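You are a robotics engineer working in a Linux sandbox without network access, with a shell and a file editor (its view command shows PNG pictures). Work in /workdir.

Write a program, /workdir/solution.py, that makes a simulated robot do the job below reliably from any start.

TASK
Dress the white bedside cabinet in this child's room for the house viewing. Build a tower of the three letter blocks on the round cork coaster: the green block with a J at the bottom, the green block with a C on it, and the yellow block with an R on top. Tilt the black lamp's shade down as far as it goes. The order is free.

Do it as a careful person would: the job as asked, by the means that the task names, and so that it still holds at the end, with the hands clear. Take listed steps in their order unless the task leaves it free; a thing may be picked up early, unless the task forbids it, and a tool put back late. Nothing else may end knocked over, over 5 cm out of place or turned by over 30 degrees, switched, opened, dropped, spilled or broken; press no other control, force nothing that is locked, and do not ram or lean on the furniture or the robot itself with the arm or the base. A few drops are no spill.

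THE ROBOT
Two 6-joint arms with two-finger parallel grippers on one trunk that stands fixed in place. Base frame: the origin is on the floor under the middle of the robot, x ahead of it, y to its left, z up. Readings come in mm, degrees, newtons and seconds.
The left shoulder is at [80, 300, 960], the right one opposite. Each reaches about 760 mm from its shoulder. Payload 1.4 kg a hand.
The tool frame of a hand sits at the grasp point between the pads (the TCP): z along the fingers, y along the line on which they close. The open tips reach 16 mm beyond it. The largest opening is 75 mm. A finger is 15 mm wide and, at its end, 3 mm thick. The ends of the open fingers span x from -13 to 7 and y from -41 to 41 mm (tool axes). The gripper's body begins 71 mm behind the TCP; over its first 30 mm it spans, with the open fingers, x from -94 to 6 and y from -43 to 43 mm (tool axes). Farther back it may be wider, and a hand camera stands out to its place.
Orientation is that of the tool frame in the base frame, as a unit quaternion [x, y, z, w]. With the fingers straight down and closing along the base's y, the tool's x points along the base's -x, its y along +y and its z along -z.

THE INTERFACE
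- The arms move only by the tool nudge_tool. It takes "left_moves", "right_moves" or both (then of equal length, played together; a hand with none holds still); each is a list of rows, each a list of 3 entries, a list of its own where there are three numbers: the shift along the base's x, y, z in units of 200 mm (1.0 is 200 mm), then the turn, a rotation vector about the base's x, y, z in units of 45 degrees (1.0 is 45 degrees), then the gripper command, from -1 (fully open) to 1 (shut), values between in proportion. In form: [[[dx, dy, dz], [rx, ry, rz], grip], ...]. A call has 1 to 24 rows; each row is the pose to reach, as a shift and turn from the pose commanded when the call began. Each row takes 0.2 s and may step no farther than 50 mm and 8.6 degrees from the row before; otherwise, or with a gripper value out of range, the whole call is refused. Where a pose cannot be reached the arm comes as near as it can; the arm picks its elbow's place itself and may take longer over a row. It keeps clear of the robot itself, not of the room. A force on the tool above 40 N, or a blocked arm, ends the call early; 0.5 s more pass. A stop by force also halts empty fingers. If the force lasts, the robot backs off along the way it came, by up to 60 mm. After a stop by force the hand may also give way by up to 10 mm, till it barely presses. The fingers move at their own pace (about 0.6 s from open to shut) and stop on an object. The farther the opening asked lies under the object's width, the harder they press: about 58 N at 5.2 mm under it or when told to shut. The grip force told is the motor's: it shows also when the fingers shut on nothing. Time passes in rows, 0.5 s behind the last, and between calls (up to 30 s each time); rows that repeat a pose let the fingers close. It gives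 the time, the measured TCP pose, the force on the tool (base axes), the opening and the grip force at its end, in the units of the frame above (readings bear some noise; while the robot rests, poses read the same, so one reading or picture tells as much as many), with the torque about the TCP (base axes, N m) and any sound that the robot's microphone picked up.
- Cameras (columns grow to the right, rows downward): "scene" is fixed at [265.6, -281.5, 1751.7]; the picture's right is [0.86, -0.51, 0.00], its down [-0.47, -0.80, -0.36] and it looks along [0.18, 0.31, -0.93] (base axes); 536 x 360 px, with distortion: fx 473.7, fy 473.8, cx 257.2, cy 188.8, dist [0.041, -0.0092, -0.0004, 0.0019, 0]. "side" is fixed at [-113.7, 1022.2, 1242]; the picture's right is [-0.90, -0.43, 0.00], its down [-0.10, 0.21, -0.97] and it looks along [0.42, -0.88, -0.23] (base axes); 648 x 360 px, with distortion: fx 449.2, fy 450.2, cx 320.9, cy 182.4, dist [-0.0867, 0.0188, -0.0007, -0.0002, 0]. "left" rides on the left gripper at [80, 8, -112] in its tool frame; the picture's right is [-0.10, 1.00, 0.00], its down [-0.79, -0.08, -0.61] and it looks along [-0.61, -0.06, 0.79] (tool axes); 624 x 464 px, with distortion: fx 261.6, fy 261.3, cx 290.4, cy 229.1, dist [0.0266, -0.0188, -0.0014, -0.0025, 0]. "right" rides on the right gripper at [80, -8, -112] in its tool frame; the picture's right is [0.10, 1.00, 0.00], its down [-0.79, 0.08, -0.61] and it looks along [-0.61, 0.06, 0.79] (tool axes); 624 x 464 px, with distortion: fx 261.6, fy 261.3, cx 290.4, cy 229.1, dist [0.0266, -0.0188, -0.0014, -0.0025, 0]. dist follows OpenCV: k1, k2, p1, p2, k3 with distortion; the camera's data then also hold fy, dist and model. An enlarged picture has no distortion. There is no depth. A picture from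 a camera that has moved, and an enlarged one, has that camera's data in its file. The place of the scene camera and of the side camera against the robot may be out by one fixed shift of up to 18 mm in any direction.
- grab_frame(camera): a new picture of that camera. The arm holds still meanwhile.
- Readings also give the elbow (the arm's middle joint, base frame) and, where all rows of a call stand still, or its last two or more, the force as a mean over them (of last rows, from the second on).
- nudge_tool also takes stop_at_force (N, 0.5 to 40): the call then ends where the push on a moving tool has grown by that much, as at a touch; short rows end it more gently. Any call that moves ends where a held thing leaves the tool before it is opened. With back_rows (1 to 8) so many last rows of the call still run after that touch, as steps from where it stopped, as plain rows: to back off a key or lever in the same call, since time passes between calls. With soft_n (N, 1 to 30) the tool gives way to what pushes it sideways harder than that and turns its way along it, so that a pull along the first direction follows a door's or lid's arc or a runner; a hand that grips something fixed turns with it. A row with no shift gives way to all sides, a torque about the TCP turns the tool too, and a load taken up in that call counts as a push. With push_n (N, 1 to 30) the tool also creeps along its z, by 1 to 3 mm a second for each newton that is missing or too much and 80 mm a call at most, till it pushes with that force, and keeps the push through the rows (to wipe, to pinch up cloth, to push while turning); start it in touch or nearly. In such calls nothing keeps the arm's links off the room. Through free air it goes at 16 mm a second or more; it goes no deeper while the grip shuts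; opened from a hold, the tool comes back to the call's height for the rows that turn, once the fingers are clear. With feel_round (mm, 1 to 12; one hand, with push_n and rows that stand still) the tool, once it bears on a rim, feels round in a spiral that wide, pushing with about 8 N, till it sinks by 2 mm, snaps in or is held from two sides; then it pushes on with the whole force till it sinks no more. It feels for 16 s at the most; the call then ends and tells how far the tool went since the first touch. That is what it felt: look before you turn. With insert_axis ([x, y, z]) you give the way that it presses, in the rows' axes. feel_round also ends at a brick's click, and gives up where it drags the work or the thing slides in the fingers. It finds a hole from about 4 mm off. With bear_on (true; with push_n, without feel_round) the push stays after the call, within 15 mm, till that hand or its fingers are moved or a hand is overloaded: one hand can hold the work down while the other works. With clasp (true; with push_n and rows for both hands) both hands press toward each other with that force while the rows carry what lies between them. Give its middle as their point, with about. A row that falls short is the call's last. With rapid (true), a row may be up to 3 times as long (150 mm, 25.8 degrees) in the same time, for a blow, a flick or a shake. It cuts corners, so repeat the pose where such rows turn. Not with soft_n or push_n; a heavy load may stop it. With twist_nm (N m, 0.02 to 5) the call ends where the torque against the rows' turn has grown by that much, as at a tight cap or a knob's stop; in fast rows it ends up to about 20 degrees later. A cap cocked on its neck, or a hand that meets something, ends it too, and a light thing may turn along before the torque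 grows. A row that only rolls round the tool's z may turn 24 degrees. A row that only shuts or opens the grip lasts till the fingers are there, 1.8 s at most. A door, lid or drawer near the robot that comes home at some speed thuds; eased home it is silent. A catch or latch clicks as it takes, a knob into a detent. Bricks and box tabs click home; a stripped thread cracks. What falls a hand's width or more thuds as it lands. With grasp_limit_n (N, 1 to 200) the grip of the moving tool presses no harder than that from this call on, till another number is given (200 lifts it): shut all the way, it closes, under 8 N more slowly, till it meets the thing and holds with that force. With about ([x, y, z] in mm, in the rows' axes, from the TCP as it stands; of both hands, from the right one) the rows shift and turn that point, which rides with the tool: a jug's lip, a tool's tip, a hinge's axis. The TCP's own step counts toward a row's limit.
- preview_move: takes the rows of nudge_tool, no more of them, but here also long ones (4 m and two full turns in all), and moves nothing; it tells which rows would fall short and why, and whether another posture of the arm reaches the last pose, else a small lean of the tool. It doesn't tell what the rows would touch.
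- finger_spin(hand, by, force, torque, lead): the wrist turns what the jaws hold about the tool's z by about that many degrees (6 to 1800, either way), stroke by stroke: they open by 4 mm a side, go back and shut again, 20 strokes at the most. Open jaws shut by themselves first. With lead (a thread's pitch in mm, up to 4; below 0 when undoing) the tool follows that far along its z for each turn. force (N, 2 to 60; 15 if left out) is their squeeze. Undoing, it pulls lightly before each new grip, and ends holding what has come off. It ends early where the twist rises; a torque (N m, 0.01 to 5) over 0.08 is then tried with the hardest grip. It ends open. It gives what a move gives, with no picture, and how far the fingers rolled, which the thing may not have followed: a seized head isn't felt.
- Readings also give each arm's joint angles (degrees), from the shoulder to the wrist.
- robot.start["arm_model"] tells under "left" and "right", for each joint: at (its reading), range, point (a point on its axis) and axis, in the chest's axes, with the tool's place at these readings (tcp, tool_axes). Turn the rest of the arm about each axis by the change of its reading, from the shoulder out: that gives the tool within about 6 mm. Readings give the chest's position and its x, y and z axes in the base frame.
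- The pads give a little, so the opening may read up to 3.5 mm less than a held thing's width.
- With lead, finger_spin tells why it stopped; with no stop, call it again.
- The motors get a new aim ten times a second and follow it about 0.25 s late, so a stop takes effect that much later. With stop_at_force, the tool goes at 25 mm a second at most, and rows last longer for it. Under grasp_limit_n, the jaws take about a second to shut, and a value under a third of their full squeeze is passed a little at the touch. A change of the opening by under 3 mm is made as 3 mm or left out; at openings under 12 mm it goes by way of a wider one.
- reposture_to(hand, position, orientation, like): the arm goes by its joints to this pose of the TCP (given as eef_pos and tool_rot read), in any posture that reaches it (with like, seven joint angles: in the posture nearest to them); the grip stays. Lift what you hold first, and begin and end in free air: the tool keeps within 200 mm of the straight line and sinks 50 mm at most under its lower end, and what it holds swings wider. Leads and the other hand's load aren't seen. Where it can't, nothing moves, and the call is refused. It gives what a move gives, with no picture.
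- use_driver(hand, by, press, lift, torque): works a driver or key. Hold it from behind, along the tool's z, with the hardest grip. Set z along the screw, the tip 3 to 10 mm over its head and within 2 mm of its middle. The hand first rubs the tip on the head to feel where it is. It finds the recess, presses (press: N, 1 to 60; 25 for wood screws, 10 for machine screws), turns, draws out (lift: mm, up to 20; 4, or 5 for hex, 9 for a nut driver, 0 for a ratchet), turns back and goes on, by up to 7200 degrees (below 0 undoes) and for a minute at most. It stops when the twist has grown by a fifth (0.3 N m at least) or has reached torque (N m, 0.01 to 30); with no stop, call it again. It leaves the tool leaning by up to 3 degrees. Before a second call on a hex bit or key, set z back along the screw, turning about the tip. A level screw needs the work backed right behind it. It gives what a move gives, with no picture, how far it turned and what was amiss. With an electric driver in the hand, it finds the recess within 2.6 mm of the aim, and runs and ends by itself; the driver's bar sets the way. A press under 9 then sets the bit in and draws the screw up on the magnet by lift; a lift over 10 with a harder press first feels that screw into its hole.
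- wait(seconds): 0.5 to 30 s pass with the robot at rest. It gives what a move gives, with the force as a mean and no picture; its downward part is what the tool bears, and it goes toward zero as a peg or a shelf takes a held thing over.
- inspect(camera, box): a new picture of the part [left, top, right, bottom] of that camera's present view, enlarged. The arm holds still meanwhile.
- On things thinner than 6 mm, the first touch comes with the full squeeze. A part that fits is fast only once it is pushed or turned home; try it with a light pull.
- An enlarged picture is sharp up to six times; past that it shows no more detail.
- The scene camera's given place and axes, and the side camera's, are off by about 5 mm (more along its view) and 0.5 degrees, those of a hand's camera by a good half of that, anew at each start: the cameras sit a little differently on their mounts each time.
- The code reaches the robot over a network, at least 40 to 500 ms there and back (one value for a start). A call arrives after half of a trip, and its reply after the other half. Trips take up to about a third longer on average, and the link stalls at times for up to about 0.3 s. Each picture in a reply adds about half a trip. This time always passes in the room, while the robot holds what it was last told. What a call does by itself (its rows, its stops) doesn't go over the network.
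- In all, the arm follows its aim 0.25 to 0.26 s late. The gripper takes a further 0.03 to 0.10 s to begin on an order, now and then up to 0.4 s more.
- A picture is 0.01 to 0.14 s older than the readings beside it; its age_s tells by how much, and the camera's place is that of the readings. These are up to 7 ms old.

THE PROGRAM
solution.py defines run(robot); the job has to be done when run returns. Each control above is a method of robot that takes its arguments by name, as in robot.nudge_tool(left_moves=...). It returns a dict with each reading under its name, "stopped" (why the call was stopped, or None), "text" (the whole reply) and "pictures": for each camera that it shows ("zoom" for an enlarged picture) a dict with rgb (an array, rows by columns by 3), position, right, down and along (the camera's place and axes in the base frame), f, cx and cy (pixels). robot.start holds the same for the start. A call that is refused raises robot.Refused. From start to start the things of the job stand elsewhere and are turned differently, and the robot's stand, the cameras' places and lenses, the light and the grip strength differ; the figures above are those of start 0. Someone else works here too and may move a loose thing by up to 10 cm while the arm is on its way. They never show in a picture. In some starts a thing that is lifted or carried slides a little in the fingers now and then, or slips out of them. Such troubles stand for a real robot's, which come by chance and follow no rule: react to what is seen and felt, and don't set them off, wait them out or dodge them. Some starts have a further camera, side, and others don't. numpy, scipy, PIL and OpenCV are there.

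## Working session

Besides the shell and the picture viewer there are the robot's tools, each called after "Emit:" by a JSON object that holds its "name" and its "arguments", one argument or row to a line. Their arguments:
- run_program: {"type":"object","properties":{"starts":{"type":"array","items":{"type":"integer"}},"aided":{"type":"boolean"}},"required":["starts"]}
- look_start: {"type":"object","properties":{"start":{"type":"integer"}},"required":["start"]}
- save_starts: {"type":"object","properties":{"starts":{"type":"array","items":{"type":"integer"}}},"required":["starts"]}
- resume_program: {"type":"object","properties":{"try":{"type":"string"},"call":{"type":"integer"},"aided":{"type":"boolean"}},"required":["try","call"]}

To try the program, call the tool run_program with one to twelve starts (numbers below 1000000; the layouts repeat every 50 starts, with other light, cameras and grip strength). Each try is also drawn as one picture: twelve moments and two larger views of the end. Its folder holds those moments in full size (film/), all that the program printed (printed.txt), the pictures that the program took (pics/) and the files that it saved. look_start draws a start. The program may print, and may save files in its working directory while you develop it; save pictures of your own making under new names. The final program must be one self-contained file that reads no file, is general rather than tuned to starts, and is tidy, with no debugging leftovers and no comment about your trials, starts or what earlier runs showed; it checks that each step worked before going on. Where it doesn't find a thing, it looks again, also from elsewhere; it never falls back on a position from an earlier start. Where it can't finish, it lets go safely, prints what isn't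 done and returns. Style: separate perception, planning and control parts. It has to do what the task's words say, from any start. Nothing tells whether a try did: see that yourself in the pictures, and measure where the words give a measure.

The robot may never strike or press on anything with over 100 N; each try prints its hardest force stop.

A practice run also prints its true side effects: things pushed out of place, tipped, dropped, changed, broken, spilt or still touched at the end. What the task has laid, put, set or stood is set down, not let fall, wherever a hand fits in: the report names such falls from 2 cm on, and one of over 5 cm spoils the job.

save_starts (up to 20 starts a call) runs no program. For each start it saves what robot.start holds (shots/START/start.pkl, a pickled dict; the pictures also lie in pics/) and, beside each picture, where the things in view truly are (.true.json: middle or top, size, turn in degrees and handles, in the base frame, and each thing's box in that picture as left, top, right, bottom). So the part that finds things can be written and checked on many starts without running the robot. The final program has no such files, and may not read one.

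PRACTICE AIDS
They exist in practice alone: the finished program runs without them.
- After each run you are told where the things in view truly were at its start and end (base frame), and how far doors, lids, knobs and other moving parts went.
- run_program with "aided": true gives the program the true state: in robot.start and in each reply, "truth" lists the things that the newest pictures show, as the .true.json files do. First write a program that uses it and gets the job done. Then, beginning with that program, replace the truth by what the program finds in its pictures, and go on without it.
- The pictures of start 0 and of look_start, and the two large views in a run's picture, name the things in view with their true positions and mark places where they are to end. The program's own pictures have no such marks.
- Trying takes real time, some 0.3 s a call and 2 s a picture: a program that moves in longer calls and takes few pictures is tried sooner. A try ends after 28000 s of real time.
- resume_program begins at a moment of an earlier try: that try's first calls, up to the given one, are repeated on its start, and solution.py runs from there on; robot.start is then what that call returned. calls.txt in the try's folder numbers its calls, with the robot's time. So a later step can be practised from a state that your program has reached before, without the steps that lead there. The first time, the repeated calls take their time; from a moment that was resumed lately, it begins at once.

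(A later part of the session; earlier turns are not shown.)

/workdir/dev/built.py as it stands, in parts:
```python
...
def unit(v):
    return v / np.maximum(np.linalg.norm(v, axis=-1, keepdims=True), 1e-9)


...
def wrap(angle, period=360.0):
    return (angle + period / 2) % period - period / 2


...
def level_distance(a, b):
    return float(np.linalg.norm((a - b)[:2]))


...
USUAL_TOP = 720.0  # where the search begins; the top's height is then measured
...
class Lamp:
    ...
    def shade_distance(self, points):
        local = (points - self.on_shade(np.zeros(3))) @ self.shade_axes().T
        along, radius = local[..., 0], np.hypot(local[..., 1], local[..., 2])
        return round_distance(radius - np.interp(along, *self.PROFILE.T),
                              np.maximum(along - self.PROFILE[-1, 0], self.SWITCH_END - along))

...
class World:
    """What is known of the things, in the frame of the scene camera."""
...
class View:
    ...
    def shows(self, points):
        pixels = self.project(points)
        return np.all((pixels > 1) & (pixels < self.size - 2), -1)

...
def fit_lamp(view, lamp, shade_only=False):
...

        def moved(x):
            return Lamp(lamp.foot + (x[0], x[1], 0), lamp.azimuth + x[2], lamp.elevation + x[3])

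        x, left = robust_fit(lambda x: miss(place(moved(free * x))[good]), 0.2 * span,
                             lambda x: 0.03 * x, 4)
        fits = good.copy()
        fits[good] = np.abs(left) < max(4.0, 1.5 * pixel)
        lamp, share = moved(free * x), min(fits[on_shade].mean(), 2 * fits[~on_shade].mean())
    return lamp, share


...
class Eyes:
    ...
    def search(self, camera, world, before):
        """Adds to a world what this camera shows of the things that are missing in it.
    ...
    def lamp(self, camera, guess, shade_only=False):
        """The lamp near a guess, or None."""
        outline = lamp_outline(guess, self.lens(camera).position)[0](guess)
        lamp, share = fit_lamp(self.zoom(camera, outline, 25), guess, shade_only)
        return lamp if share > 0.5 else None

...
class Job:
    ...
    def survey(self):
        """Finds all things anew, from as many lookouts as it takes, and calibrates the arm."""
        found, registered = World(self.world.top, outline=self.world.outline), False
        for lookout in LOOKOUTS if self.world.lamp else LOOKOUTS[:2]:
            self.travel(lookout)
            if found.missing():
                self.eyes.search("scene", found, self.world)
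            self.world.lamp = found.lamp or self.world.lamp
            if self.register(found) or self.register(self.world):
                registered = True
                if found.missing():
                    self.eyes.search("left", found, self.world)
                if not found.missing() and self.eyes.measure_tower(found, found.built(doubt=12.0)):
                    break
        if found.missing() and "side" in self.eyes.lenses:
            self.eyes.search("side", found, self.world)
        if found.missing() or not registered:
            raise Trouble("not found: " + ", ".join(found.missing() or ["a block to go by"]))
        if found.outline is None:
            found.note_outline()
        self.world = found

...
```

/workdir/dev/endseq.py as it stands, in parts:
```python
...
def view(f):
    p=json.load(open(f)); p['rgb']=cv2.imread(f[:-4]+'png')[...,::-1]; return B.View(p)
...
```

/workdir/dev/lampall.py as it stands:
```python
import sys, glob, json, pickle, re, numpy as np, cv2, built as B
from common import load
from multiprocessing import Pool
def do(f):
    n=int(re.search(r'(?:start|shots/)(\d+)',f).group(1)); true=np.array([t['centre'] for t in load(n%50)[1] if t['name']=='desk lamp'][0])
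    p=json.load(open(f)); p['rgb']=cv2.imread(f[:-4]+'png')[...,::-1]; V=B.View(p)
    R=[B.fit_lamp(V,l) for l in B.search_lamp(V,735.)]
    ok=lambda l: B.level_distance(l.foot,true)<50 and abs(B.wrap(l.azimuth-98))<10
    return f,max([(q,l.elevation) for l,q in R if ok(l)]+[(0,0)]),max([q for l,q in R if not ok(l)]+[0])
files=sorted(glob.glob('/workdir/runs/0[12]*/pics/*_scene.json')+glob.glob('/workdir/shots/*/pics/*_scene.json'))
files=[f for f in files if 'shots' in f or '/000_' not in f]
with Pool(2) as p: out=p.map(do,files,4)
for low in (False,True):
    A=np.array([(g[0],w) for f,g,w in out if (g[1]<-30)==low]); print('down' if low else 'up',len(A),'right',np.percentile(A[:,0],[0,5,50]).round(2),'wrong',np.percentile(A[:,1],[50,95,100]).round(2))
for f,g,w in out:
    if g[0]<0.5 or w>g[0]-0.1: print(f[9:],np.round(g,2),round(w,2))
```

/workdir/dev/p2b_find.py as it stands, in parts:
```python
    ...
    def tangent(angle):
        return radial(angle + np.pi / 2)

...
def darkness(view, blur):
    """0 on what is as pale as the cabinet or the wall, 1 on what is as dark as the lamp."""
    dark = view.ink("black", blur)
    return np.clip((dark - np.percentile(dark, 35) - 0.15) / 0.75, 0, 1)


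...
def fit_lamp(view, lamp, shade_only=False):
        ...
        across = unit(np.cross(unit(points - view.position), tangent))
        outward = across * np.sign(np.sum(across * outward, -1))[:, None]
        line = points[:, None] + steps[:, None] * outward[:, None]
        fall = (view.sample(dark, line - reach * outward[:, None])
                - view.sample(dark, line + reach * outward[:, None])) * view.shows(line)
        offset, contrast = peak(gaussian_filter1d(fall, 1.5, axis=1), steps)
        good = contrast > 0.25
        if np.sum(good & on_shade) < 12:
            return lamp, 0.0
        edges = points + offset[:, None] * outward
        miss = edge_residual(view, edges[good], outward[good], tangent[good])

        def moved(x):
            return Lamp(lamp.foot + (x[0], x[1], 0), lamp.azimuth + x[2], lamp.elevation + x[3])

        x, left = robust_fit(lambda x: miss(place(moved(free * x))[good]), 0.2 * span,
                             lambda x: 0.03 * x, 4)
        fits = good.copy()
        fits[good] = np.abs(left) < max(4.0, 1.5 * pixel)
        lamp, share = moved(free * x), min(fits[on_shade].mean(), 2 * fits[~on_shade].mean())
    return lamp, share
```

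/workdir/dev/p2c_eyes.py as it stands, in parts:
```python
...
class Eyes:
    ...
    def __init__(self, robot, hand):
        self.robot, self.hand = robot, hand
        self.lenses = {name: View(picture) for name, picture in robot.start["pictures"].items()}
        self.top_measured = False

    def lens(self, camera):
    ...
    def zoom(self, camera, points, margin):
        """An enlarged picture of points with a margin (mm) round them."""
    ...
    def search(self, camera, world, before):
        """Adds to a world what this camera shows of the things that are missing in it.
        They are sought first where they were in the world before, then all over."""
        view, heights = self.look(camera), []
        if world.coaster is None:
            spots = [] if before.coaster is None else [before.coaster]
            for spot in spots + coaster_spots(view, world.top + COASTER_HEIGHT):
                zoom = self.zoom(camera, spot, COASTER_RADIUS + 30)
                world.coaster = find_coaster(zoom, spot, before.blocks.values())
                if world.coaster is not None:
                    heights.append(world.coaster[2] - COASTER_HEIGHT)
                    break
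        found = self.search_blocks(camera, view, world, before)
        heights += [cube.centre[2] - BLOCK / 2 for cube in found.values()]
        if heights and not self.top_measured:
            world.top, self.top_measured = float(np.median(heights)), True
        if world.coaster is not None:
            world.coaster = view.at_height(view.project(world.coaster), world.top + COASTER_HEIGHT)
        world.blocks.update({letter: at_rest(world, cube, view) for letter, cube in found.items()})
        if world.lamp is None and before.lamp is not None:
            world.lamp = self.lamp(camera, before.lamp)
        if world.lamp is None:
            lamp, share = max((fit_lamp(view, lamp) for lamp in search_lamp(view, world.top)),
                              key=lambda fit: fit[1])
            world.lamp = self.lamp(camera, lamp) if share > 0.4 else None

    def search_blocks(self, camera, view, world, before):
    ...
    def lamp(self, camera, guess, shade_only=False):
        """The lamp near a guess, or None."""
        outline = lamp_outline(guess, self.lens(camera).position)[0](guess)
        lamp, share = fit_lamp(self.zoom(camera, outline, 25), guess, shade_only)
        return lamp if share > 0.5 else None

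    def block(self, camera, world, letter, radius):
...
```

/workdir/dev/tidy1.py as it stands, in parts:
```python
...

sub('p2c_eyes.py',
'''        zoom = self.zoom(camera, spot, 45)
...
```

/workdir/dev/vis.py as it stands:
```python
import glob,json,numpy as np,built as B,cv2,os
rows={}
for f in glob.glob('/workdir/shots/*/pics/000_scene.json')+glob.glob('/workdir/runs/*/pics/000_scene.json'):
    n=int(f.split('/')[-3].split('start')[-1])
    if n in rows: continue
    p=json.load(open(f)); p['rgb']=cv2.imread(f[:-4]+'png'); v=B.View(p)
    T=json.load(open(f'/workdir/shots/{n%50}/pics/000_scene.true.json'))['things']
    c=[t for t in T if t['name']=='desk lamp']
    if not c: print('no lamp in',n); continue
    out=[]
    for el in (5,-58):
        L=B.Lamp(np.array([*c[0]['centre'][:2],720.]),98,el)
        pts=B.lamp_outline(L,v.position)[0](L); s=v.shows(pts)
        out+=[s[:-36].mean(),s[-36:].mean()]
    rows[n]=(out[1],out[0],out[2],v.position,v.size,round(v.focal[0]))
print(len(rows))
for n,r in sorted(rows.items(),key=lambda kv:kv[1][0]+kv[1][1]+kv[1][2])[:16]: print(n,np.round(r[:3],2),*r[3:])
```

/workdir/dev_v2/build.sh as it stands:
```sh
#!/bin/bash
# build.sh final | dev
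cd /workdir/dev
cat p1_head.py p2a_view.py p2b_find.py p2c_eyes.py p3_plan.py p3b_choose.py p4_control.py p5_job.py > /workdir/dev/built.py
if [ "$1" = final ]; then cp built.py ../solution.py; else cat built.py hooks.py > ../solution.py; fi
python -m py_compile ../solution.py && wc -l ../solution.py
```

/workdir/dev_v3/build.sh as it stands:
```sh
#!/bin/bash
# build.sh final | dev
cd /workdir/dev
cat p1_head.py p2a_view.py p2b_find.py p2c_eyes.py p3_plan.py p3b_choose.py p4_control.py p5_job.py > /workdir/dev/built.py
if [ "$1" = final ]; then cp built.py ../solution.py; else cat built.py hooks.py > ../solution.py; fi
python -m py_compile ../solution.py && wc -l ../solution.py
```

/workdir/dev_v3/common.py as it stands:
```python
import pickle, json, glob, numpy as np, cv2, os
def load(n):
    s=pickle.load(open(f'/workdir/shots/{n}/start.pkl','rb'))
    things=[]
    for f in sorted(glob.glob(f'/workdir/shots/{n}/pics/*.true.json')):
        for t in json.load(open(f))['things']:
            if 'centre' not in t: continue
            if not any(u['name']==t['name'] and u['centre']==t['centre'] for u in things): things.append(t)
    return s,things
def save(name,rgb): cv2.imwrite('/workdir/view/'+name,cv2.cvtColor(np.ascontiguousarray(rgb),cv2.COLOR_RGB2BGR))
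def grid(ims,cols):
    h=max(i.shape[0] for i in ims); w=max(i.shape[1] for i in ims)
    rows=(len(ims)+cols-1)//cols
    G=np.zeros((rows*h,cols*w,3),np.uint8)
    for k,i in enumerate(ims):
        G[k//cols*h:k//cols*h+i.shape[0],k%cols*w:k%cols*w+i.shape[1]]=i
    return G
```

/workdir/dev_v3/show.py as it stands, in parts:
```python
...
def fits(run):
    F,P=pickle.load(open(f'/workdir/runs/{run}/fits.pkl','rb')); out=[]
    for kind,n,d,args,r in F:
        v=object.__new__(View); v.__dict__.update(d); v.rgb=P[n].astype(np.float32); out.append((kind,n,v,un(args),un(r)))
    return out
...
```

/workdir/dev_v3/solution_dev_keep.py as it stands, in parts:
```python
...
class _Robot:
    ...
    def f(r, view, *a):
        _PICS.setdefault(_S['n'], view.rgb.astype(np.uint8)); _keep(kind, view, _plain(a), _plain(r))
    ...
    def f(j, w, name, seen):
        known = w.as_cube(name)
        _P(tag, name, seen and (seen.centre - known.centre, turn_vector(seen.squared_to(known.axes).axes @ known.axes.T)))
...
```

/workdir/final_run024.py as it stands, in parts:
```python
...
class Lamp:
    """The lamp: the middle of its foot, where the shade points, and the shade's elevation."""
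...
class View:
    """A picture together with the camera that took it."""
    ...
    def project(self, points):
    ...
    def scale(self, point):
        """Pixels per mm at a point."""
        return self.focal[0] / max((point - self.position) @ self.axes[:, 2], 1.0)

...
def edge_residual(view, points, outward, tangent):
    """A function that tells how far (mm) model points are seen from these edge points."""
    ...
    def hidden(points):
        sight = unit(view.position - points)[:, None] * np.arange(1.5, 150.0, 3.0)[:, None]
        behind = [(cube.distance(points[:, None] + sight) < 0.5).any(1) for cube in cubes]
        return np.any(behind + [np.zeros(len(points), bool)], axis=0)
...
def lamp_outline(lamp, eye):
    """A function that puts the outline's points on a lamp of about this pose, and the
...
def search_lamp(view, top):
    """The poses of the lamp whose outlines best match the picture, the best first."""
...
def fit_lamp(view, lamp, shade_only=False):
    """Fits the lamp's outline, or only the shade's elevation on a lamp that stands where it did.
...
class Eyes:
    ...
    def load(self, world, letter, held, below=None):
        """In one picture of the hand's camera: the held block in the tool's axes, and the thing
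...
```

```bash
cd /workdir/dev; cat > l1.py <<'EOF'
import json,cv2,numpy as np,built as B
np.set_printoptions(precision=1,suppress=True)
d='/workdir/runs/025_start200609/pics/'
def V(n):
    p=json.load(open(d+n+'.json')); p['rgb']=cv2.imread(d+n+'.png')[...,::-1]; return B.View(p)
v=V('004_scene'); z=V('009_zoom'); out=[]
for top in (745.4,720):
    L,s=max((B.fit_lamp(v,l) for l in B.search_lamp(v,top)),key=lambda f:f[1]); print(top,L,s)
    L,s=B.fit_lamp(z,L); print('  zoom',L,s)
    im=cv2.resize(z.rgb[...,::-1].astype(np.uint8),None,fx=1.3,fy=1.3)
    for p in z.project(B.lamp_outline(L,z.position)[0](L)): cv2.circle(im,tuple(np.rint(p*1.3).astype(int)),2,(0,0,255),-1)
    out.append(im)
cv2.imwrite('/workdir/view/l1.png',np.hstack(out))
EOF
python l1.py
```

```text
745.4 Lamp(foot=array([ 601.7, -211.3,  745.4]), azimuth=np.float64(98.54822974410226), elevation=np.float64(4.797195342225289)) 0.4444444444444444
  zoom Lamp(foot=array([ 601.9, -210.5,  745.4]), azimuth=np.float64(98.1469612860305), elevation=np.float64(4.755236369264656)) 0.5
720 Lamp(foot=array([ 600. , -209.3,  720. ]), azimuth=np.float64(98.0351567825495), elevation=np.float64(0.7229839380330985)) 0.4444444444444444
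  zoom Lamp(foot=array([ 599.6, -207.8,  720. ]), azimuth=np.float64(97.53530727477593), elevation=np.float64(1.6905950339308518)) 0.5555555555555556
```

View /workdir/view/l1.png

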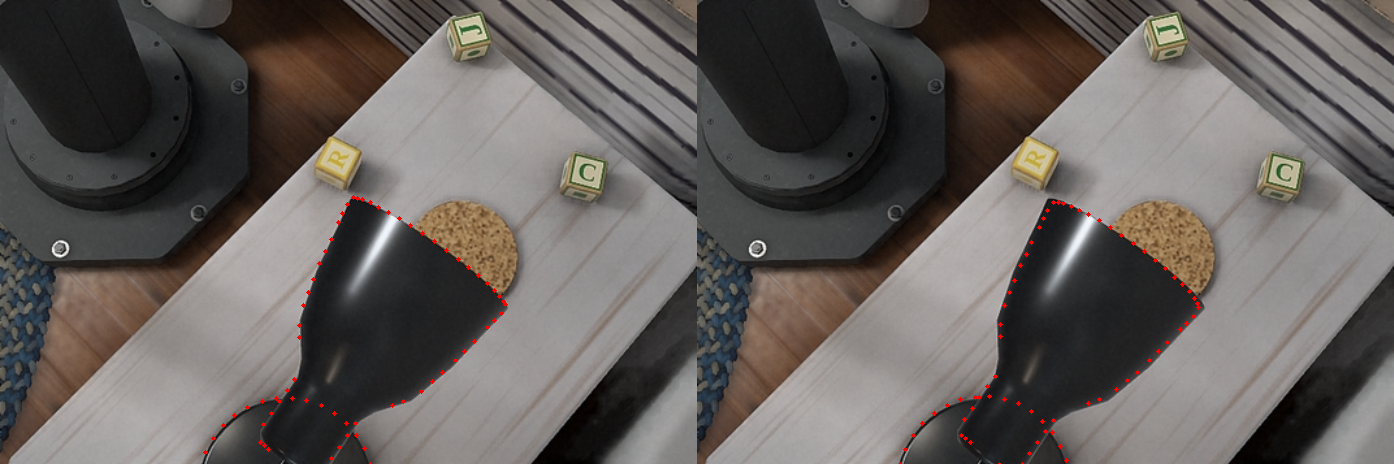

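Emit:
{"name": "save_starts", "arguments": {
  "starts": [300,301,302,303,304,305,306,307,308,309,310,311,312,313,314,315,316,317,318,319]
}}

```text
shots/300: start.pkl, pics/000_scene.true.json, pics/000_right.true.json, pics/000_left.true.json, pics/000_side.true.json
shots/301: start.pkl, pics/000_scene.true.json, pics/000_right.true.json, pics/000_left.true.json, pics/000_side.true.json
shots/302: start.pkl, pics/000_scene.true.json, pics/000_right.true.json, pics/000_left.true.json, pics/000_side.true.json
shots/303: start.pkl, pics/000_scene.true.json, pics/000_right.true.json, pics/000_left.true.json, pics/000_side.true.json
shots/304: start.pkl, pics/000_scene.true.json, pics/000_right.true.json, pics/000_left.true.json, pics/000_side.true.json
shots/305: start.pkl, pics/000_scene.true.json, pics/000_right.true.json, pics/000_left.true.json, pics/000_side.true.json
shots/306: start.pkl, pics/000_scene.true.json, pics/000_right.true.json, pics/000_left.true.json, pics/000_side.true.json
shots/307: start.pkl, pics/000_scene.true.json, pics/000_right.true.json, pics/000_left.true.json, pics/000_side.true.json
shots/308: start.pkl, pics/000_scene.true.json, pics/000_right.true.json, pics/000_left.true.json, pics/000_side.true.json
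shots/309: start.pkl, pics/000_scene.true.json, pics/000_right.true.json, pics/000_left.true.json, pics/000_side.true.json
shots/310: start.pkl, pics/000_scene.true.json, pics/000_right.true.json, pics/000_left.true.json, pics/000_side.true.json
shots/311: start.pkl, pics/000_scene.true.json, pics/000_right.true.json, pics/000_left.true.json, pics/000_side.true.json
shots/312: start.pkl, pics/000_scene.true.json, pics/000_right.true.json, pics/000_left.true.json, pics/000_side.true.json
shots/313: start.pkl, pics/000_scene.true.json, pics/000_right.true.json, pics/000_left.true.json, pics/000_side.true.json
shots/314: start.pkl, pics/000_scene.true.json, pics/000_right.true.json, pics/000_left.true.json, pics/000_side.true.json
shots/315: start.pkl, pics/000_scene.true.json, pics/000_right.true.json, pics/000_left.true.json, pics/000_side.true.json
shots/316: start.pkl, pics/000_scene.true.json, pics/000_right.true.json, pics/000_left.true.json, pics/000_side.true.json
shots/317: start.pkl, pics/000_scene.true.json, pics/000_right.true.json, pics/000_left.true.json, pics/000_side.true.json
shots/318: start.pkl, pics/000_scene.true.json, pics/000_right.true.json, pics/000_left.true.json, pics/000_side.true.json
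shots/319: start.pkl, pics/000_scene.true.json, pics/000_right.true.json, pics/000_left.true.json, pics/000_side.true.json
```

Emit:
{"name": "save_starts", "arguments": {
  "starts": [320,321,322,323,324,325,326,327,328,329,330,331,332,333,334,335,336,337,338,339]
}}

```text
shots/320: start.pkl, pics/000_scene.true.json, pics/000_right.true.json, pics/000_left.true.json, pics/000_side.true.json
shots/321: start.pkl, pics/000_scene.true.json, pics/000_right.true.json, pics/000_left.true.json, pics/000_side.true.json
shots/322: start.pkl, pics/000_scene.true.json, pics/000_right.true.json, pics/000_left.true.json, pics/000_side.true.json
shots/323: start.pkl, pics/000_scene.true.json, pics/000_right.true.json, pics/000_left.true.json, pics/000_side.true.json
shots/324: start.pkl, pics/000_scene.true.json, pics/000_right.true.json, pics/000_left.true.json, pics/000_side.true.json
shots/325: start.pkl, pics/000_scene.true.json, pics/000_right.true.json, pics/000_left.true.json, pics/000_side.true.json
shots/326: start.pkl, pics/000_scene.true.json, pics/000_right.true.json, pics/000_left.true.json, pics/000_side.true.json
shots/327: start.pkl, pics/000_scene.true.json, pics/000_right.true.json, pics/000_left.true.json, pics/000_side.true.json
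shots/328: start.pkl, pics/000_scene.true.json, pics/000_right.true.json, pics/000_left.true.json, pics/000_side.true.json
shots/329: start.pkl, pics/000_scene.true.json, pics/000_right.true.json, pics/000_left.true.json, pics/000_side.true.json
shots/330: start.pkl, pics/000_scene.true.json, pics/000_right.true.json, pics/000_left.true.json, pics/000_side.true.json
shots/331: start.pkl, pics/000_scene.true.json, pics/000_right.true.json, pics/000_left.true.json, pics/000_side.true.json
shots/332: start.pkl, pics/000_scene.true.json, pics/000_right.true.json, pics/000_left.true.json, pics/000_side.true.json
shots/333: start.pkl, pics/000_scene.true.json, pics/000_right.true.json, pics/000_left.true.json, pics/000_side.true.json
shots/334: start.pkl, pics/000_scene.true.json, pics/000_right.true.json, pics/000_left.true.json, pics/000_side.true.json
shots/335: start.pkl, pics/000_scene.true.json, pics/000_right.true.json, pics/000_left.true.json, pics/000_side.true.json
shots/336: start.pkl, pics/000_scene.true.json, pics/000_right.true.json, pics/000_left.true.json, pics/000_side.true.json
shots/337: start.pkl, pics/000_scene.true.json, pics/000_right.true.json, pics/000_left.true.json, pics/000_side.true.json
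shots/338: start.pkl, pics/000_scene.true.json, pics/000_right.true.json, pics/000_left.true.json, pics/000_side.true.json
shots/339: start.pkl, pics/000_scene.true.json, pics/000_right.true.json, pics/000_left.true.json, pics/000_side.true.json
```

Emit:
{"name": "save_starts", "arguments": {
  "starts": [340,341,342,343,344,345,346,347,348,349,350,351,352,353,354,355,356,357,358,359]
}}

```text
shots/340: start.pkl, pics/000_scene.true.json, pics/000_right.true.json, pics/000_left.true.json, pics/000_side.true.json
shots/341: start.pkl, pics/000_scene.true.json, pics/000_right.true.json, pics/000_left.true.json, pics/000_side.true.json
shots/342: start.pkl, pics/000_scene.true.json, pics/000_right.true.json, pics/000_left.true.json, pics/000_side.true.json
shots/343: start.pkl, pics/000_scene.true.json, pics/000_right.true.json, pics/000_left.true.json, pics/000_side.true.json
shots/344: start.pkl, pics/000_scene.true.json, pics/000_right.true.json, pics/000_left.true.json, pics/000_side.true.json
shots/345: start.pkl, pics/000_scene.true.json, pics/000_right.true.json, pics/000_left.true.json, pics/000_side.true.json
shots/346: start.pkl, pics/000_scene.true.json, pics/000_right.true.json, pics/000_left.true.json, pics/000_side.true.json
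shots/347: start.pkl, pics/000_scene.true.json, pics/000_right.true.json, pics/000_left.true.json, pics/000_side.true.json
shots/348: start.pkl, pics/000_scene.true.json, pics/000_right.true.json, pics/000_left.true.json, pics/000_side.true.json
shots/349: start.pkl, pics/000_scene.true.json, pics/000_right.true.json, pics/000_left.true.json, pics/000_side.true.json
shots/350: start.pkl, pics/000_scene.true.json, pics/000_right.true.json, pics/000_left.true.json, pics/000_side.true.json
shots/351: start.pkl, pics/000_scene.true.json, pics/000_right.true.json, pics/000_left.true.json, pics/000_side.true.json
shots/352: start.pkl, pics/000_scene.true.json, pics/000_right.true.json, pics/000_left.true.json, pics/000_side.true.json
shots/353: start.pkl, pics/000_scene.true.json, pics/000_right.true.json, pics/000_left.true.json, pics/000_side.true.json
shots/354: start.pkl, pics/000_scene.true.json, pics/000_right.true.json, pics/000_left.true.json, pics/000_side.true.json
shots/355: start.pkl, pics/000_scene.true.json, pics/000_right.true.json, pics/000_left.true.json, pics/000_side.true.json
shots/356: start.pkl, pics/000_scene.true.json, pics/000_right.true.json, pics/000_left.true.json, pics/000_side.true.json
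shots/357: start.pkl, pics/000_scene.true.json, pics/000_right.true.json, pics/000_left.true.json, pics/000_side.true.json
shots/358: start.pkl, pics/000_scene.true.json, pics/000_right.true.json, pics/000_left.true.json, pics/000_side.true.json
shots/359: start.pkl, pics/000_scene.true.json, pics/000_right.true.json, pics/000_left.true.json, pics/000_side.true.json
```

Emit:
{"name": "save_starts", "arguments": {
  "starts": [360,361,362,363,364,365,366,367,368,369,370,371,372,373,374,375,376,377,378,379]
}}

```text
shots/360: start.pkl, pics/000_scene.true.json, pics/000_right.true.json, pics/000_left.true.json, pics/000_side.true.json
shots/361: start.pkl, pics/000_scene.true.json, pics/000_right.true.json, pics/000_left.true.json, pics/000_side.true.json
shots/362: start.pkl, pics/000_scene.true.json, pics/000_right.true.json, pics/000_left.true.json, pics/000_side.true.json
shots/363: start.pkl, pics/000_scene.true.json, pics/000_right.true.json, pics/000_left.true.json, pics/000_side.true.json
shots/364: start.pkl, pics/000_scene.true.json, pics/000_right.true.json, pics/000_left.true.json, pics/000_side.true.json
shots/365: start.pkl, pics/000_scene.true.json, pics/000_right.true.json, pics/000_left.true.json, pics/000_side.true.json
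shots/366: start.pkl, pics/000_scene.true.json, pics/000_right.true.json, pics/000_left.true.json, pics/000_side.true.json
shots/367: start.pkl, pics/000_scene.true.json, pics/000_right.true.json, pics/000_left.true.json, pics/000_side.true.json
shots/368: start.pkl, pics/000_scene.true.json, pics/000_right.true.json, pics/000_left.true.json, pics/000_side.true.json
shots/369: start.pkl, pics/000_scene.true.json, pics/000_right.true.json, pics/000_left.true.json, pics/000_side.true.json
shots/370: start.pkl, pics/000_scene.true.json, pics/000_right.true.json, pics/000_left.true.json, pics/000_side.true.json
shots/371: start.pkl, pics/000_scene.true.json, pics/000_right.true.json, pics/000_left.true.json, pics/000_side.true.json
shots/372: start.pkl, pics/000_scene.true.json, pics/000_right.true.json, pics/000_left.true.json, pics/000_side.true.json
shots/373: start.pkl, pics/000_scene.true.json, pics/000_right.true.json, pics/000_left.true.json, pics/000_side.true.json
shots/374: start.pkl, pics/000_scene.true.json, pics/000_right.true.json, pics/000_left.true.json, pics/000_side.true.json
shots/375: start.pkl, pics/000_scene.true.json, pics/000_right.true.json, pics/000_left.true.json, pics/000_side.true.json
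shots/376: start.pkl, pics/000_scene.true.json, pics/000_right.true.json, pics/000_left.true.json, pics/000_side.true.json
shots/377: start.pkl, pics/000_scene.true.json, pics/000_right.true.json, pics/000_left.true.json, pics/000_side.true.json
shots/378: start.pkl, pics/000_scene.true.json, pics/000_right.true.json, pics/000_left.true.json, pics/000_side.true.json
shots/379: start.pkl, pics/000_scene.true.json, pics/000_right.true.json, pics/000_left.true.json, pics/000_side.true.json
```

Emit:
{"name": "save_starts", "arguments": {
  "starts": [380,381,382,383,384,385,386,387,388,389,390,391,392,393,394,395,396,397,398,399]
}}

```text
shots/380: start.pkl, pics/000_scene.true.json, pics/000_right.true.json, pics/000_left.true.json, pics/000_side.true.json
shots/381: start.pkl, pics/000_scene.true.json, pics/000_right.true.json, pics/000_left.true.json, pics/000_side.true.json
shots/382: start.pkl, pics/000_scene.true.json, pics/000_right.true.json, pics/000_left.true.json, pics/000_side.true.json
shots/383: start.pkl, pics/000_scene.true.json, pics/000_right.true.json, pics/000_left.true.json, pics/000_side.true.json
shots/384: start.pkl, pics/000_scene.true.json, pics/000_right.true.json, pics/000_left.true.json, pics/000_side.true.json
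shots/385: start.pkl, pics/000_scene.true.json, pics/000_right.true.json, pics/000_left.true.json, pics/000_side.true.json
shots/386: start.pkl, pics/000_scene.true.json, pics/000_right.true.json, pics/000_left.true.json, pics/000_side.true.json
shots/387: start.pkl, pics/000_scene.true.json, pics/000_right.true.json, pics/000_left.true.json, pics/000_side.true.json
shots/388: start.pkl, pics/000_scene.true.json, pics/000_right.true.json, pics/000_left.true.json, pics/000_side.true.json
shots/389: start.pkl, pics/000_scene.true.json, pics/000_right.true.json, pics/000_left.true.json, pics/000_side.true.json
shots/390: start.pkl, pics/000_scene.true.json, pics/000_right.true.json, pics/000_left.true.json, pics/000_side.true.json
shots/391: start.pkl, pics/000_scene.true.json, pics/000_right.true.json, pics/000_left.true.json, pics/000_side.true.json
shots/392: start.pkl, pics/000_scene.true.json, pics/000_right.true.json, pics/000_left.true.json, pics/000_side.true.json
shots/393: start.pkl, pics/000_scene.true.json, pics/000_right.true.json, pics/000_left.true.json, pics/000_side.true.json
shots/394: start.pkl, pics/000_scene.true.json, pics/000_right.true.json, pics/000_left.true.json, pics/000_side.true.json
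shots/395: start.pkl, pics/000_scene.true.json, pics/000_right.true.json, pics/000_left.true.json, pics/000_side.true.json
shots/396: start.pkl, pics/000_scene.true.json, pics/000_right.true.json, pics/000_left.true.json, pics/000_side.true.json
shots/397: start.pkl, pics/000_scene.true.json, pics/000_right.true.json, pics/000_left.true.json, pics/000_side.true.json
shots/398: start.pkl, pics/000_scene.true.json, pics/000_right.true.json, pics/000_left.true.json, pics/000_side.true.json
shots/399: start.pkl, pics/000_scene.true.json, pics/000_right.true.json, pics/000_left.true.json, pics/000_side.true.json
```

```bash
cd /workdir/dev; python vis.py
```

```text
203
200609 [0.42 0.93 1.  ] [ 633.8 -199.3 1759.3] [536 360] 497
378 [0.56 0.93 1.  ] [ 636.8 -153.7 1781.7] [536 360] 489
48 [0.58 1.   1.  ] [ 601.5 -154.2 1781.4] [536 360] 497
25 [0.58 1.   1.  ] [ 593.2 -189.  1766.1] [536 360] 497
180404 [0.61 1.   1.  ] [ 503.3 -210.9 1778.3] [536 360] 497
220814 [0.64 1.   1.  ] [ 418.8 -201.4 1781.5] [536 360] 497
4 [0.67 1.   1.  ] [ 488.8 -201.2 1782.4] [536 360] 497
383 [0.69 1.   1.  ] [ 468.4 -240.3 1795.7] [536 360] 497
24 [0.72 1.   1.  ] [ 445.5 -232.5 1799.6] [536 360] 497
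31 [0.72 1.   1.  ] [ 444.1 -203.5 1799.6] [536 360] 497
34533 [0.72 1.   1.  ] [ 491.6 -193.8 1807.3] [536 360] 497
36 [0.75 1.   1.  ] [ 585.6 -170.2 1784.9] [536 360] 497
318 [0.83 1.   1.  ] [ 450.6 -153.2 1829.8] [536 360] 497
49 [0.83 1.   1.  ] [ 481.9 -163.6 1810. ] [536 360] 497
3 [1. 1. 1.] [  96.  -115.6 1788.5] [536 360] 458
308 [1. 1. 1.] [ 261.5 -137.8 1760.5] [536 360] 497
```

```bash
cd /workdir/dev; cp -r ../dev ../dev_v4; cat tidy1.py | head -12; nproc; python - <<'EOF'
def sub(f,a,b):
    s=open(f).read(); assert s.count(a)==1,(f,a,s.count(a)); open(f,'w').write(s.replace(a,b))
sub('p2c_eyes.py',"        self.top_measured = False\n","        self.top = None  # the top's height, once it has been measured\n")
sub('p2c_eyes.py',"""        if heights and not self.top_measured:
            world.top, self.top_measured = float(np.median(heights)), True
""","""        if heights and self.top is None:
            self.top = world.top = before.top = float(np.median(heights))
""")
EOF
grep -n "def fit_lamp" -A34 p2b_find.py | head -5; time python lampall.py
```

```text
def sub(f, *pairs):
    s = open(f).read()
    for a, b in zip(pairs[::2], pairs[1::2]):
        assert s.count(a) == 1, (f, a, s.count(a))
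        s = s.replace(a, b)
    open(f, 'w').write(s)

sub('p1_head.py',
'''    PROFILE = np.array([(-28, 22), (22, 22), (29, 31), (44, 41.5), (72, 49), (100, 54), (119, 57.5)])
    SWITCH_END = -48.0
''',
'''    PROFILE = np.array([(-28, 22), (22, 22), (29, 31), (44, 41.5), (72, 49), (100, 54),
2
200:def fit_lamp(view, lamp, shade_only=False):
201-    """Fits the lamp's outline, or only the shade's elevation on a lamp that stands where it did.
202-    Gives the lamp and the share of its outline that fits; half of the foot's may be hidden."""
203-    pixel = 1 / view.scale(lamp.hinge)
204-    dark, share = darkness(view, max(0.6 / pixel, 0.6)), 0.0
up 241 right [0.44 0.44 0.83] wrong [0.33 0.53 0.67]
down 63 right [0.51 0.56 0.72] wrong [0.34 0.52 0.58]
runs/023_start248/pics/178_scene.json [  0.53 -56.51] 0.56
runs/024_start121939/pics/172_scene.json [  0.63 -61.64] 0.58
runs/025_start200609/pics/004_scene.json [0.44 5.13] 0.21
runs/025_start200609/pics/015_scene.json [0.44 5.2 ] 0.23
runs/025_start200609/pics/024_scene.json [0.44 5.33] 0.23
runs/025_start200609/pics/072_scene.json [0.44 5.27] 0.23
runs/025_start200609/pics/090_scene.json [0.44 5.16] 0.21
runs/025_start200609/pics/133_scene.json [0.44 5.02] 0.23
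runs/025_start200609/pics/180_scene.json [0.44 5.04] 0.21
runs/025_start200609/pics/227_scene.json [0.44 5.31] 0.23
runs/025_start200609/pics/279_scene.json [0.44 5.26] 0.19
runs/025_start200609/pics/319_scene.json [0.44 5.07] 0.21
runs/025_start200609/pics/403_scene.json [0.44 5.21] 0.23
runs/025_start200609/pics/443_scene.json [0.44 5.05] 0.21
runs/025_start200609/pics/487_scene.json [0.44 5.02] 0.21
runs/025_start200609/pics/531_scene.json [0.44 4.66] 0.16
runs/025_start200609/pics/571_scene.json [0.44 4.67] 0.16
runs/025_start200609/pics/615_scene.json [0.44 4.77] 0.21
runs/025_start200609/pics/659_scene.json [0.44 4.91] 0.16
runs/025_start200609/pics/701_scene.json [0.44 4.88] 0.19
runs/025_start200609/pics/741_scene.json [0.44 4.69] 0.21
runs/025_start200609/pics/783_scene.json [0.44 4.91] 0.21
runs/025_start200609/pics/827_scene.json [0.44 4.69] 0.21
runs/025_start200609/pics/853_scene.json [ 0.44 -8.46] 0.19
shots/200609/pics/000_scene.json [0.44 5.25] 0.21
shots/358/pics/000_scene.json [0.67 9.25] 0.58
real	2m23.309s
user	3m55.298s
sys	0m45.300s
```

```bash
cd /workdir/dev; python - <<'EOF'
def sub(f,a,b):
    s=open(f).read(); assert s.count(a)==1,(f,a,s.count(a)); open(f,'w').write(s.replace(a,b))
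sub('p2c_eyes.py',"        self.top = None  # the top's height, once it has been measured\n","        self.top, self.top_measured = USUAL_TOP, False\n")
sub('p2c_eyes.py',"""        if heights and self.top is None:
            self.top = world.top = before.top = float(np.median(heights))
""","""        if heights and not self.top_measured:
            self.top = world.top = float(np.median(heights))
            self.top_measured = True
""")
sub('p5_job.py',"World(self.world.top, outline","World(self.eyes.top, outline")
EOF
./build.sh dev
cat > lampparts.py <<'EOF'
import sys, glob, json, pickle, re, numpy as np, cv2, types
src=open('built.py').read()
a="        lamp, share = moved(free * x), min(fits[on_shade].mean(), 2 * fits[~on_shade].mean())\n    return lamp, share\n"
assert a in src
src=src.replace(a,a.split('\n')[0]+"""
    sight = unit(view.position - points)[:, None] * np.arange(60.0, 450.0, 10.0)[:, None]
    behind = (lamp.shade_distance(points[:, None] + sight) < 4).any(1)
    return lamp, (fits[on_shade].mean(), fits[~on_shade].sum(), view.shows(points)[~on_shade].sum(), (view.shows(points) & ~behind)[~on_shade].sum(), view.shows(points)[on_shade].mean(), (fits & ~behind)[~on_shade].sum())
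""")
B=types.ModuleType('B'); sys.modules['B']=B; exec(src,B.__dict__)
from common import load
from multiprocessing import Pool
def do(f):
    n=int(re.search(r'(?:start|shots/)(\d+)',f).group(1)); true=np.array([t['centre'] for t in load(n%50)[1] if t['name']=='desk lamp'][0])
    p=json.load(open(f)); p['rgb']=cv2.imread(f[:-4]+'png')[...,::-1]; V=B.View(p)
    R=[B.fit_lamp(V,l) for l in B.search_lamp(V,735.)]
    ok=lambda l: B.level_distance(l.foot,true)<50 and abs(B.wrap(l.azimuth-98))<10
    return f,[(ok(l),l.foot-true,l.azimuth,l.elevation,q) for l,q in R if q!=0.0]
files=sorted(glob.glob('/workdir/runs/0[12]*/pics/*_scene.json')+glob.glob('/workdir/shots/*/pics/*_scene.json'))
files=[f for f in files if ('shots' in f or '/000_' not in f) and not ('025_start200609' in f and int(f.split('/')[-1][:3])in range(20,850))]
with Pool(2) as p: out=p.map(do,files,4)
pickle.dump(out,open('/tmp/lampparts.pkl','wb'))
EOF
python lampparts.py; cat > lp2.py <<'EOF'
import pickle,numpy as np
np.set_printoptions(precision=2,suppress=True)
out=pickle.load(open('/tmp/lampparts.pkl','rb'))
S={'old':lambda q:min(q[0],2*q[1]/36),
   'inpic':lambda q:min(q[0],2*q[1]/max(q[2],12)),
   'vis1.5':lambda q:min(q[0],1.5*q[5]/max(q[3],10)),
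   'vis1.2':lambda q:min(q[0],1.2*q[5]/max(q[3],10)),
   'vis1':lambda q:min(q[0],q[5]/max(q[3],10)),
   'mean':lambda q:(q[0]+q[5]/max(q[3],10))/2,
   'geo':lambda q:np.sqrt(q[0]*q[5]/max(q[3],10))}
for name,s in S.items():
  for shots in (True,False):
    rows=[(f,max([s(r[4]) for r in R if r[0]]+[0]),max([s(r[4]) for r in R if not r[0]]+[0])) for f,R in out if ('shots' in f)==shots]
    A=np.array([r[1:] for r in rows])
    print(name,'shots' if shots else 'runs ',len(A),'right',np.percentile(A[:,0],[0,1,5,50]),'wrong',np.percentile(A[:,1],[50,95,99,100]),'gap',np.sort(A[:,0]-A[:,1])[:5])
for f,R in out:
    if any(k in f for k in ('248/pics/178','121939/pics/172','shots/358','200609/pics/004','shots/378')):
        print(f)
        for r in R: print('   ',r[0],r[1][:2].round(),round(r[2]),round(r[3]),np.array(r[4]))
EOF
python lp2.py
```

```text
1857 ../solution.py
old shots 151 right [0.44 0.56 0.67 0.84] wrong [0.33 0.53 0.61 0.67] gap [0.09 0.11 0.12 0.13 0.14]
old runs  134 right [0.44 0.44 0.56 0.79] wrong [0.34 0.56 0.62 0.63] gap [-0.03  0.05  0.14  0.16  0.16]
inpic shots 151 right [0.51 0.61 0.67 0.84] wrong [0.33 0.53 0.61 0.67] gap [0.09 0.11 0.12 0.13 0.14]
inpic runs  134 right [0.51 0.53 0.58 0.79] wrong [0.34 0.56 0.62 0.63] gap [-0.03  0.05  0.14  0.16  0.16]
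vis1.5 shots 151 right [0.51 0.61 0.67 0.84] wrong [0.33 0.53 0.57 0.61] gap [0.09 0.14 0.15 0.19 0.21]
vis1.5 runs  134 right [0.51 0.53 0.58 0.79] wrong [0.32 0.51 0.62 0.63] gap [0.05 0.14 0.19 0.19 0.21]
vis1.2 shots 151 right [0.51 0.57 0.66 0.84] wrong [0.32 0.47 0.51 0.57] gap [0.15 0.19 0.23 0.24 0.25]
vis1.2 runs  134 right [0.51 0.53 0.58 0.79] wrong [0.3  0.45 0.55 0.58] gap [0.06 0.14 0.23 0.25 0.26]
vis1 shots 151 right [0.5  0.52 0.59 0.81] wrong [0.3  0.43 0.49 0.51] gap [0.12 0.2  0.21 0.22 0.24]
vis1 runs  134 right [0.51 0.53 0.58 0.79] wrong [0.3  0.45 0.5  0.53] gap [0.11 0.14 0.23 0.25 0.26]
mean shots 151 right [0.63 0.64 0.7  0.87] wrong [0.47 0.66 0.7  0.73] gap [0.16 0.17 0.17 0.17 0.17]
mean runs  134 right [0.72 0.75 0.76 0.87] wrong [0.57 0.67 0.69 0.72] gap [0.12 0.13 0.14 0.14 0.15]
geo shots 151 right [0.62 0.63 0.69 0.87] wrong [0.44 0.61 0.64 0.69] gap [0.19 0.2  0.2  0.21 0.22]
geo runs  134 right [0.71 0.72 0.74 0.87] wrong [0.5  0.61 0.64 0.7 ] gap [0.15 0.17 0.2  0.2  0.2 ]
/workdir/runs/023_start248/pics/178_scene.json
    True [-4. -0.] 96 -57 [ 0.53 29.   36.   28.    1.   28.  ]
    True [-4. -0.] 96 -57 [ 0.53 29.   36.   28.    1.   28.  ]
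    True [-4. -0.] 96 -57 [ 0.53 29.   36.   28.    1.   28.  ]
    True [-4. -0.] 100 -7 [ 0.4 29.  36.  29.   1.  29. ]
    False [ 65. 503.] 264 7 [ 0.58 10.   36.   15.    1.    1.  ]
    True [-4. -0.] 96 -57 [ 0.53 29.   36.   28.    1.   28.  ]
/workdir/runs/024_start121939/pics/172_scene.json
    True [ 1. -4.] 99 -62 [ 0.63 25.   36.   23.    1.   21.  ]
    True [ 1. -4.] 107 -6 [ 0.39 25.   36.   22.    1.   19.  ]
    False [-172.  566.] 200 3 [ 0.51 10.   36.   33.    1.   10.  ]
    False [ 32. 101.] 232 -59 [ 0.53 15.   36.   24.    1.   14.  ]
    True [ 1. -4.] 99 -62 [ 0.63 25.   36.   23.    1.   21.  ]
    False [21. 97.] 236 -66 [ 0.58 13.   36.   25.    1.   12.  ]
/workdir/runs/025_start200609/pics/004_scene.json
    True [ -9. -13.] 98 5 [ 0.84  8.   14.    8.    0.93  7.  ]
    True [ -9. -13.] 98 5 [ 0.84  8.   14.    8.    0.93  7.  ]
    False [-317.  100.] -3 -25 [ 0.33  2.   36.   15.    1.    1.  ]
    True [ -9. -13.] 98 5 [ 0.84  8.   14.    8.    0.93  7.  ]
    False [-46. 156.] 299 21 [ 0.21 20.   36.   17.    0.89  9.  ]
    True [ -9. -13.] 98 5 [ 0.84  8.   14.    8.    0.93  7.  ]
/workdir/shots/358/pics/000_scene.json
    True [7. 7.] 99 9 [ 0.67 26.   36.   21.    1.   20.  ]
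    True [7. 7.] 99 9 [ 0.67 26.   36.   21.    1.   20.  ]
    False [59. 97.] 216 -60 [ 0.58 12.   36.   21.    1.    9.  ]
    True [27. -3.] 100 0 [ 0.42  8.   36.   23.    1.    4.  ]
    False [-83. 568.] 251 -4 [ 0.37 12.   36.    6.    0.95  1.  ]
    True [ 40. -14.] 103 -10 [ 0.33 12.   36.   23.    1.    7.  ]
/workdir/shots/378/pics/000_scene.json
    True [ 3. -6.] 98 6 [ 0.77 12.   19.   11.    0.91 11.  ]
    True [ 3. -6.] 98 6 [ 0.77 12.   19.   11.    0.91 11.  ]
    False [-27. 112.] 288 -74 [ 0.3  15.   36.   27.    0.75 12.  ]
    True [ 3. -6.] 98 6 [ 0.77 12.   19.   11.    0.91 11.  ]
    True [ 3. -6.] 98 6 [ 0.77 12.   19.   11.    0.91 11.  ]
    True [ 3. -5.] 102 -59 [ 0.53 12.   19.   11.    1.   11.  ]
```

```bash
cd /workdir/dev; python - <<'EOF'
def sub(f,a,b):
    s=open(f).read(); assert s.count(a)==1,(f,a,s.count(a)); open(f,'w').write(s.replace(a,b))
f='p2b_find.py'
sub(f,'''def fit_lamp(view, lamp, shade_only=False):
    """Fits the lamp's outline, or only the shade's elevation on a lamp that stands where it did.
    Gives the lamp and the share of its outline that fits; half of the foot's may be hidden."""
    pixel = 1 / view.scale(lamp.hinge)
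    dark, share = darkness(view, max(0.6 / pixel, 0.6)), 0.0
''','''def fit_lamp(view, lamp, shade_only=False):
    """Fits the lamp's outline, or only the shade's elevation on a lamp that stands where it did.
    Gives the lamp and the shares that fit: of the shade's outline, and of the foot's as far as
    that lies in the picture and not behind the shade."""
    pixel = 1 / view.scale(lamp.hinge)
    dark = darkness(view, max(0.6 / pixel, 0.6))
''')
sub(f,'''            return lamp, 0.0
        edges = points + offset[:, None] * outward
        miss = edge_residual(view, edges[good], outward[good], tangent[good])

        def moved''','''            return lamp, 0.0, 0.0
        edges = points + offset[:, None] * outward
        miss = edge_residual(view, edges[good], outward[good], tangent[good])

        def moved''')
sub(f,'''        fits = good.copy()
        fits[good] = np.abs(left) < max(4.0, 1.5 * pixel)
        lamp, share = moved(free * x), min(fits[on_shade].mean(), 2 * fits[~on_shade].mean())
    return lamp, share
''','''        lamp = moved(free * x)
    fits = good.copy()
    fits[good] = np.abs(left) < max(4.0, 1.5 * pixel)
    sight = unit(view.position - points)[:, None] * np.arange(60.0, 450.0, 10.0)[:, None]
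    in_view = view.shows(points) & (lamp.shade_distance(points[:, None] + sight) > 4).all(1)
    on_foot = in_view & ~on_shade
    return lamp, fits[on_shade].mean(), fits[on_foot].sum() / max(on_foot.sum(), 8)
''')
f='p2c_eyes.py'
sub(f,'''            lamp, share = max((fit_lamp(view, lamp) for lamp in search_lamp(view, world.top)),
                              key=lambda fit: fit[1])
            world.lamp = self.lamp(camera, lamp) if share > 0.4 else None
''','''            fits = [fit_lamp(view, lamp) for lamp in search_lamp(view, world.top)]
            lamp, shade, foot = max(fits, key=lambda fit: fit[1] * fit[2])
            world.lamp = self.lamp(camera, lamp) if shade * foot > 0.2 else None
''')
sub(f,'''        lamp, share = fit_lamp(self.zoom(camera, outline, 25), guess, shade_only)
        return lamp if share > 0.5 else None
''','''        lamp, shade, foot = fit_lamp(self.zoom(camera, outline, 25), guess, shade_only)
        return lamp if shade > 0.5 and (shade_only or foot > 0.4) else None
''')
EOF
./build.sh dev; cat > lampzoom.py <<'EOF'
import glob,pickle,numpy as np,built as B
from multiprocessing import Pool
np.set_printoptions(precision=2,suppress=True)
def do(f):
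    F,P=pickle.load(open(f,'rb')); out=[]
    for kind,n,d,args,r in F:
        if kind!='fit_lamp' or d['focal'][0]<560: continue
        v=object.__new__(B.View); v.__dict__.update(d); v.rgb=P[n].astype(np.float32)
        if tuple(v.rgb.shape[1::-1])!=tuple(v.size): continue
        L,s,ft=B.fit_lamp(v,B.Lamp(*args[0][1:]),*args[1:])
        out.append((f.split('/')[-2],n,bool(args[1]) if len(args)>1 else False,L.elevation,s,ft,r[1]))
    return out
with Pool(2) as p: R=sum(p.map(do,sorted(glob.glob('/workdir/runs/01[7-9]*/fits.pkl')+glob.glob('/workdir/runs/02*/fits.pkl'))),[])
for so in (False,True):
  for low in (False,True):
    A=np.array([r[4:6] for r in R if r[2]==so and (r[3]<-30)==low])
    if len(A): print('shade_only',so,'down',low,len(A),'shade',np.percentile(A[:,0],[0,2,10,50]),'foot',np.percentile(A[:,1],[0,2,10,50]))
for r in sorted([r for r in R if not r[2]],key=lambda r:min(r[4],r[5]+0.1))[:8]: print(r[:3],np.array(r[3:]))
EOF
python lampzoom.py
```

```text
1861 ../solution.py
shade_only False down False 45 shade [0.63 0.63 0.7  0.82] foot [0.9  0.9  0.94 0.97]
shade_only False down True 40 shade [0.63 0.63 0.67 0.72] foot [0.9  0.9  0.94 0.96]
shade_only True down False 24 shade [0.53 0.56 0.6  0.73] foot [0.87 0.9  0.94 0.97]
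shade_only True down True 180 shade [0.46 0.47 0.6  0.72] foot [0.8  0.87 0.93 0.96]
('019_start57', 149, False) [-58.57   0.63   0.96   0.63]
('019_start78', 114, False) [5.26 0.63 0.96 0.63]
('019_start96', 113, False) [1.98 0.63 0.97 0.63]
('023_start246', 158, False) [-57.27   0.63   0.97   0.63]
('019_start89', 139, False) [-57.47   0.66   0.97   0.66]
('019_start54', 134, False) [-57.11   0.67   0.97   0.67]
('021_start23448', 156, False) [-55.14   0.67   0.96   0.67]
('019_start53', 149, False) [-59.18   0.68   0.96   0.68]
```

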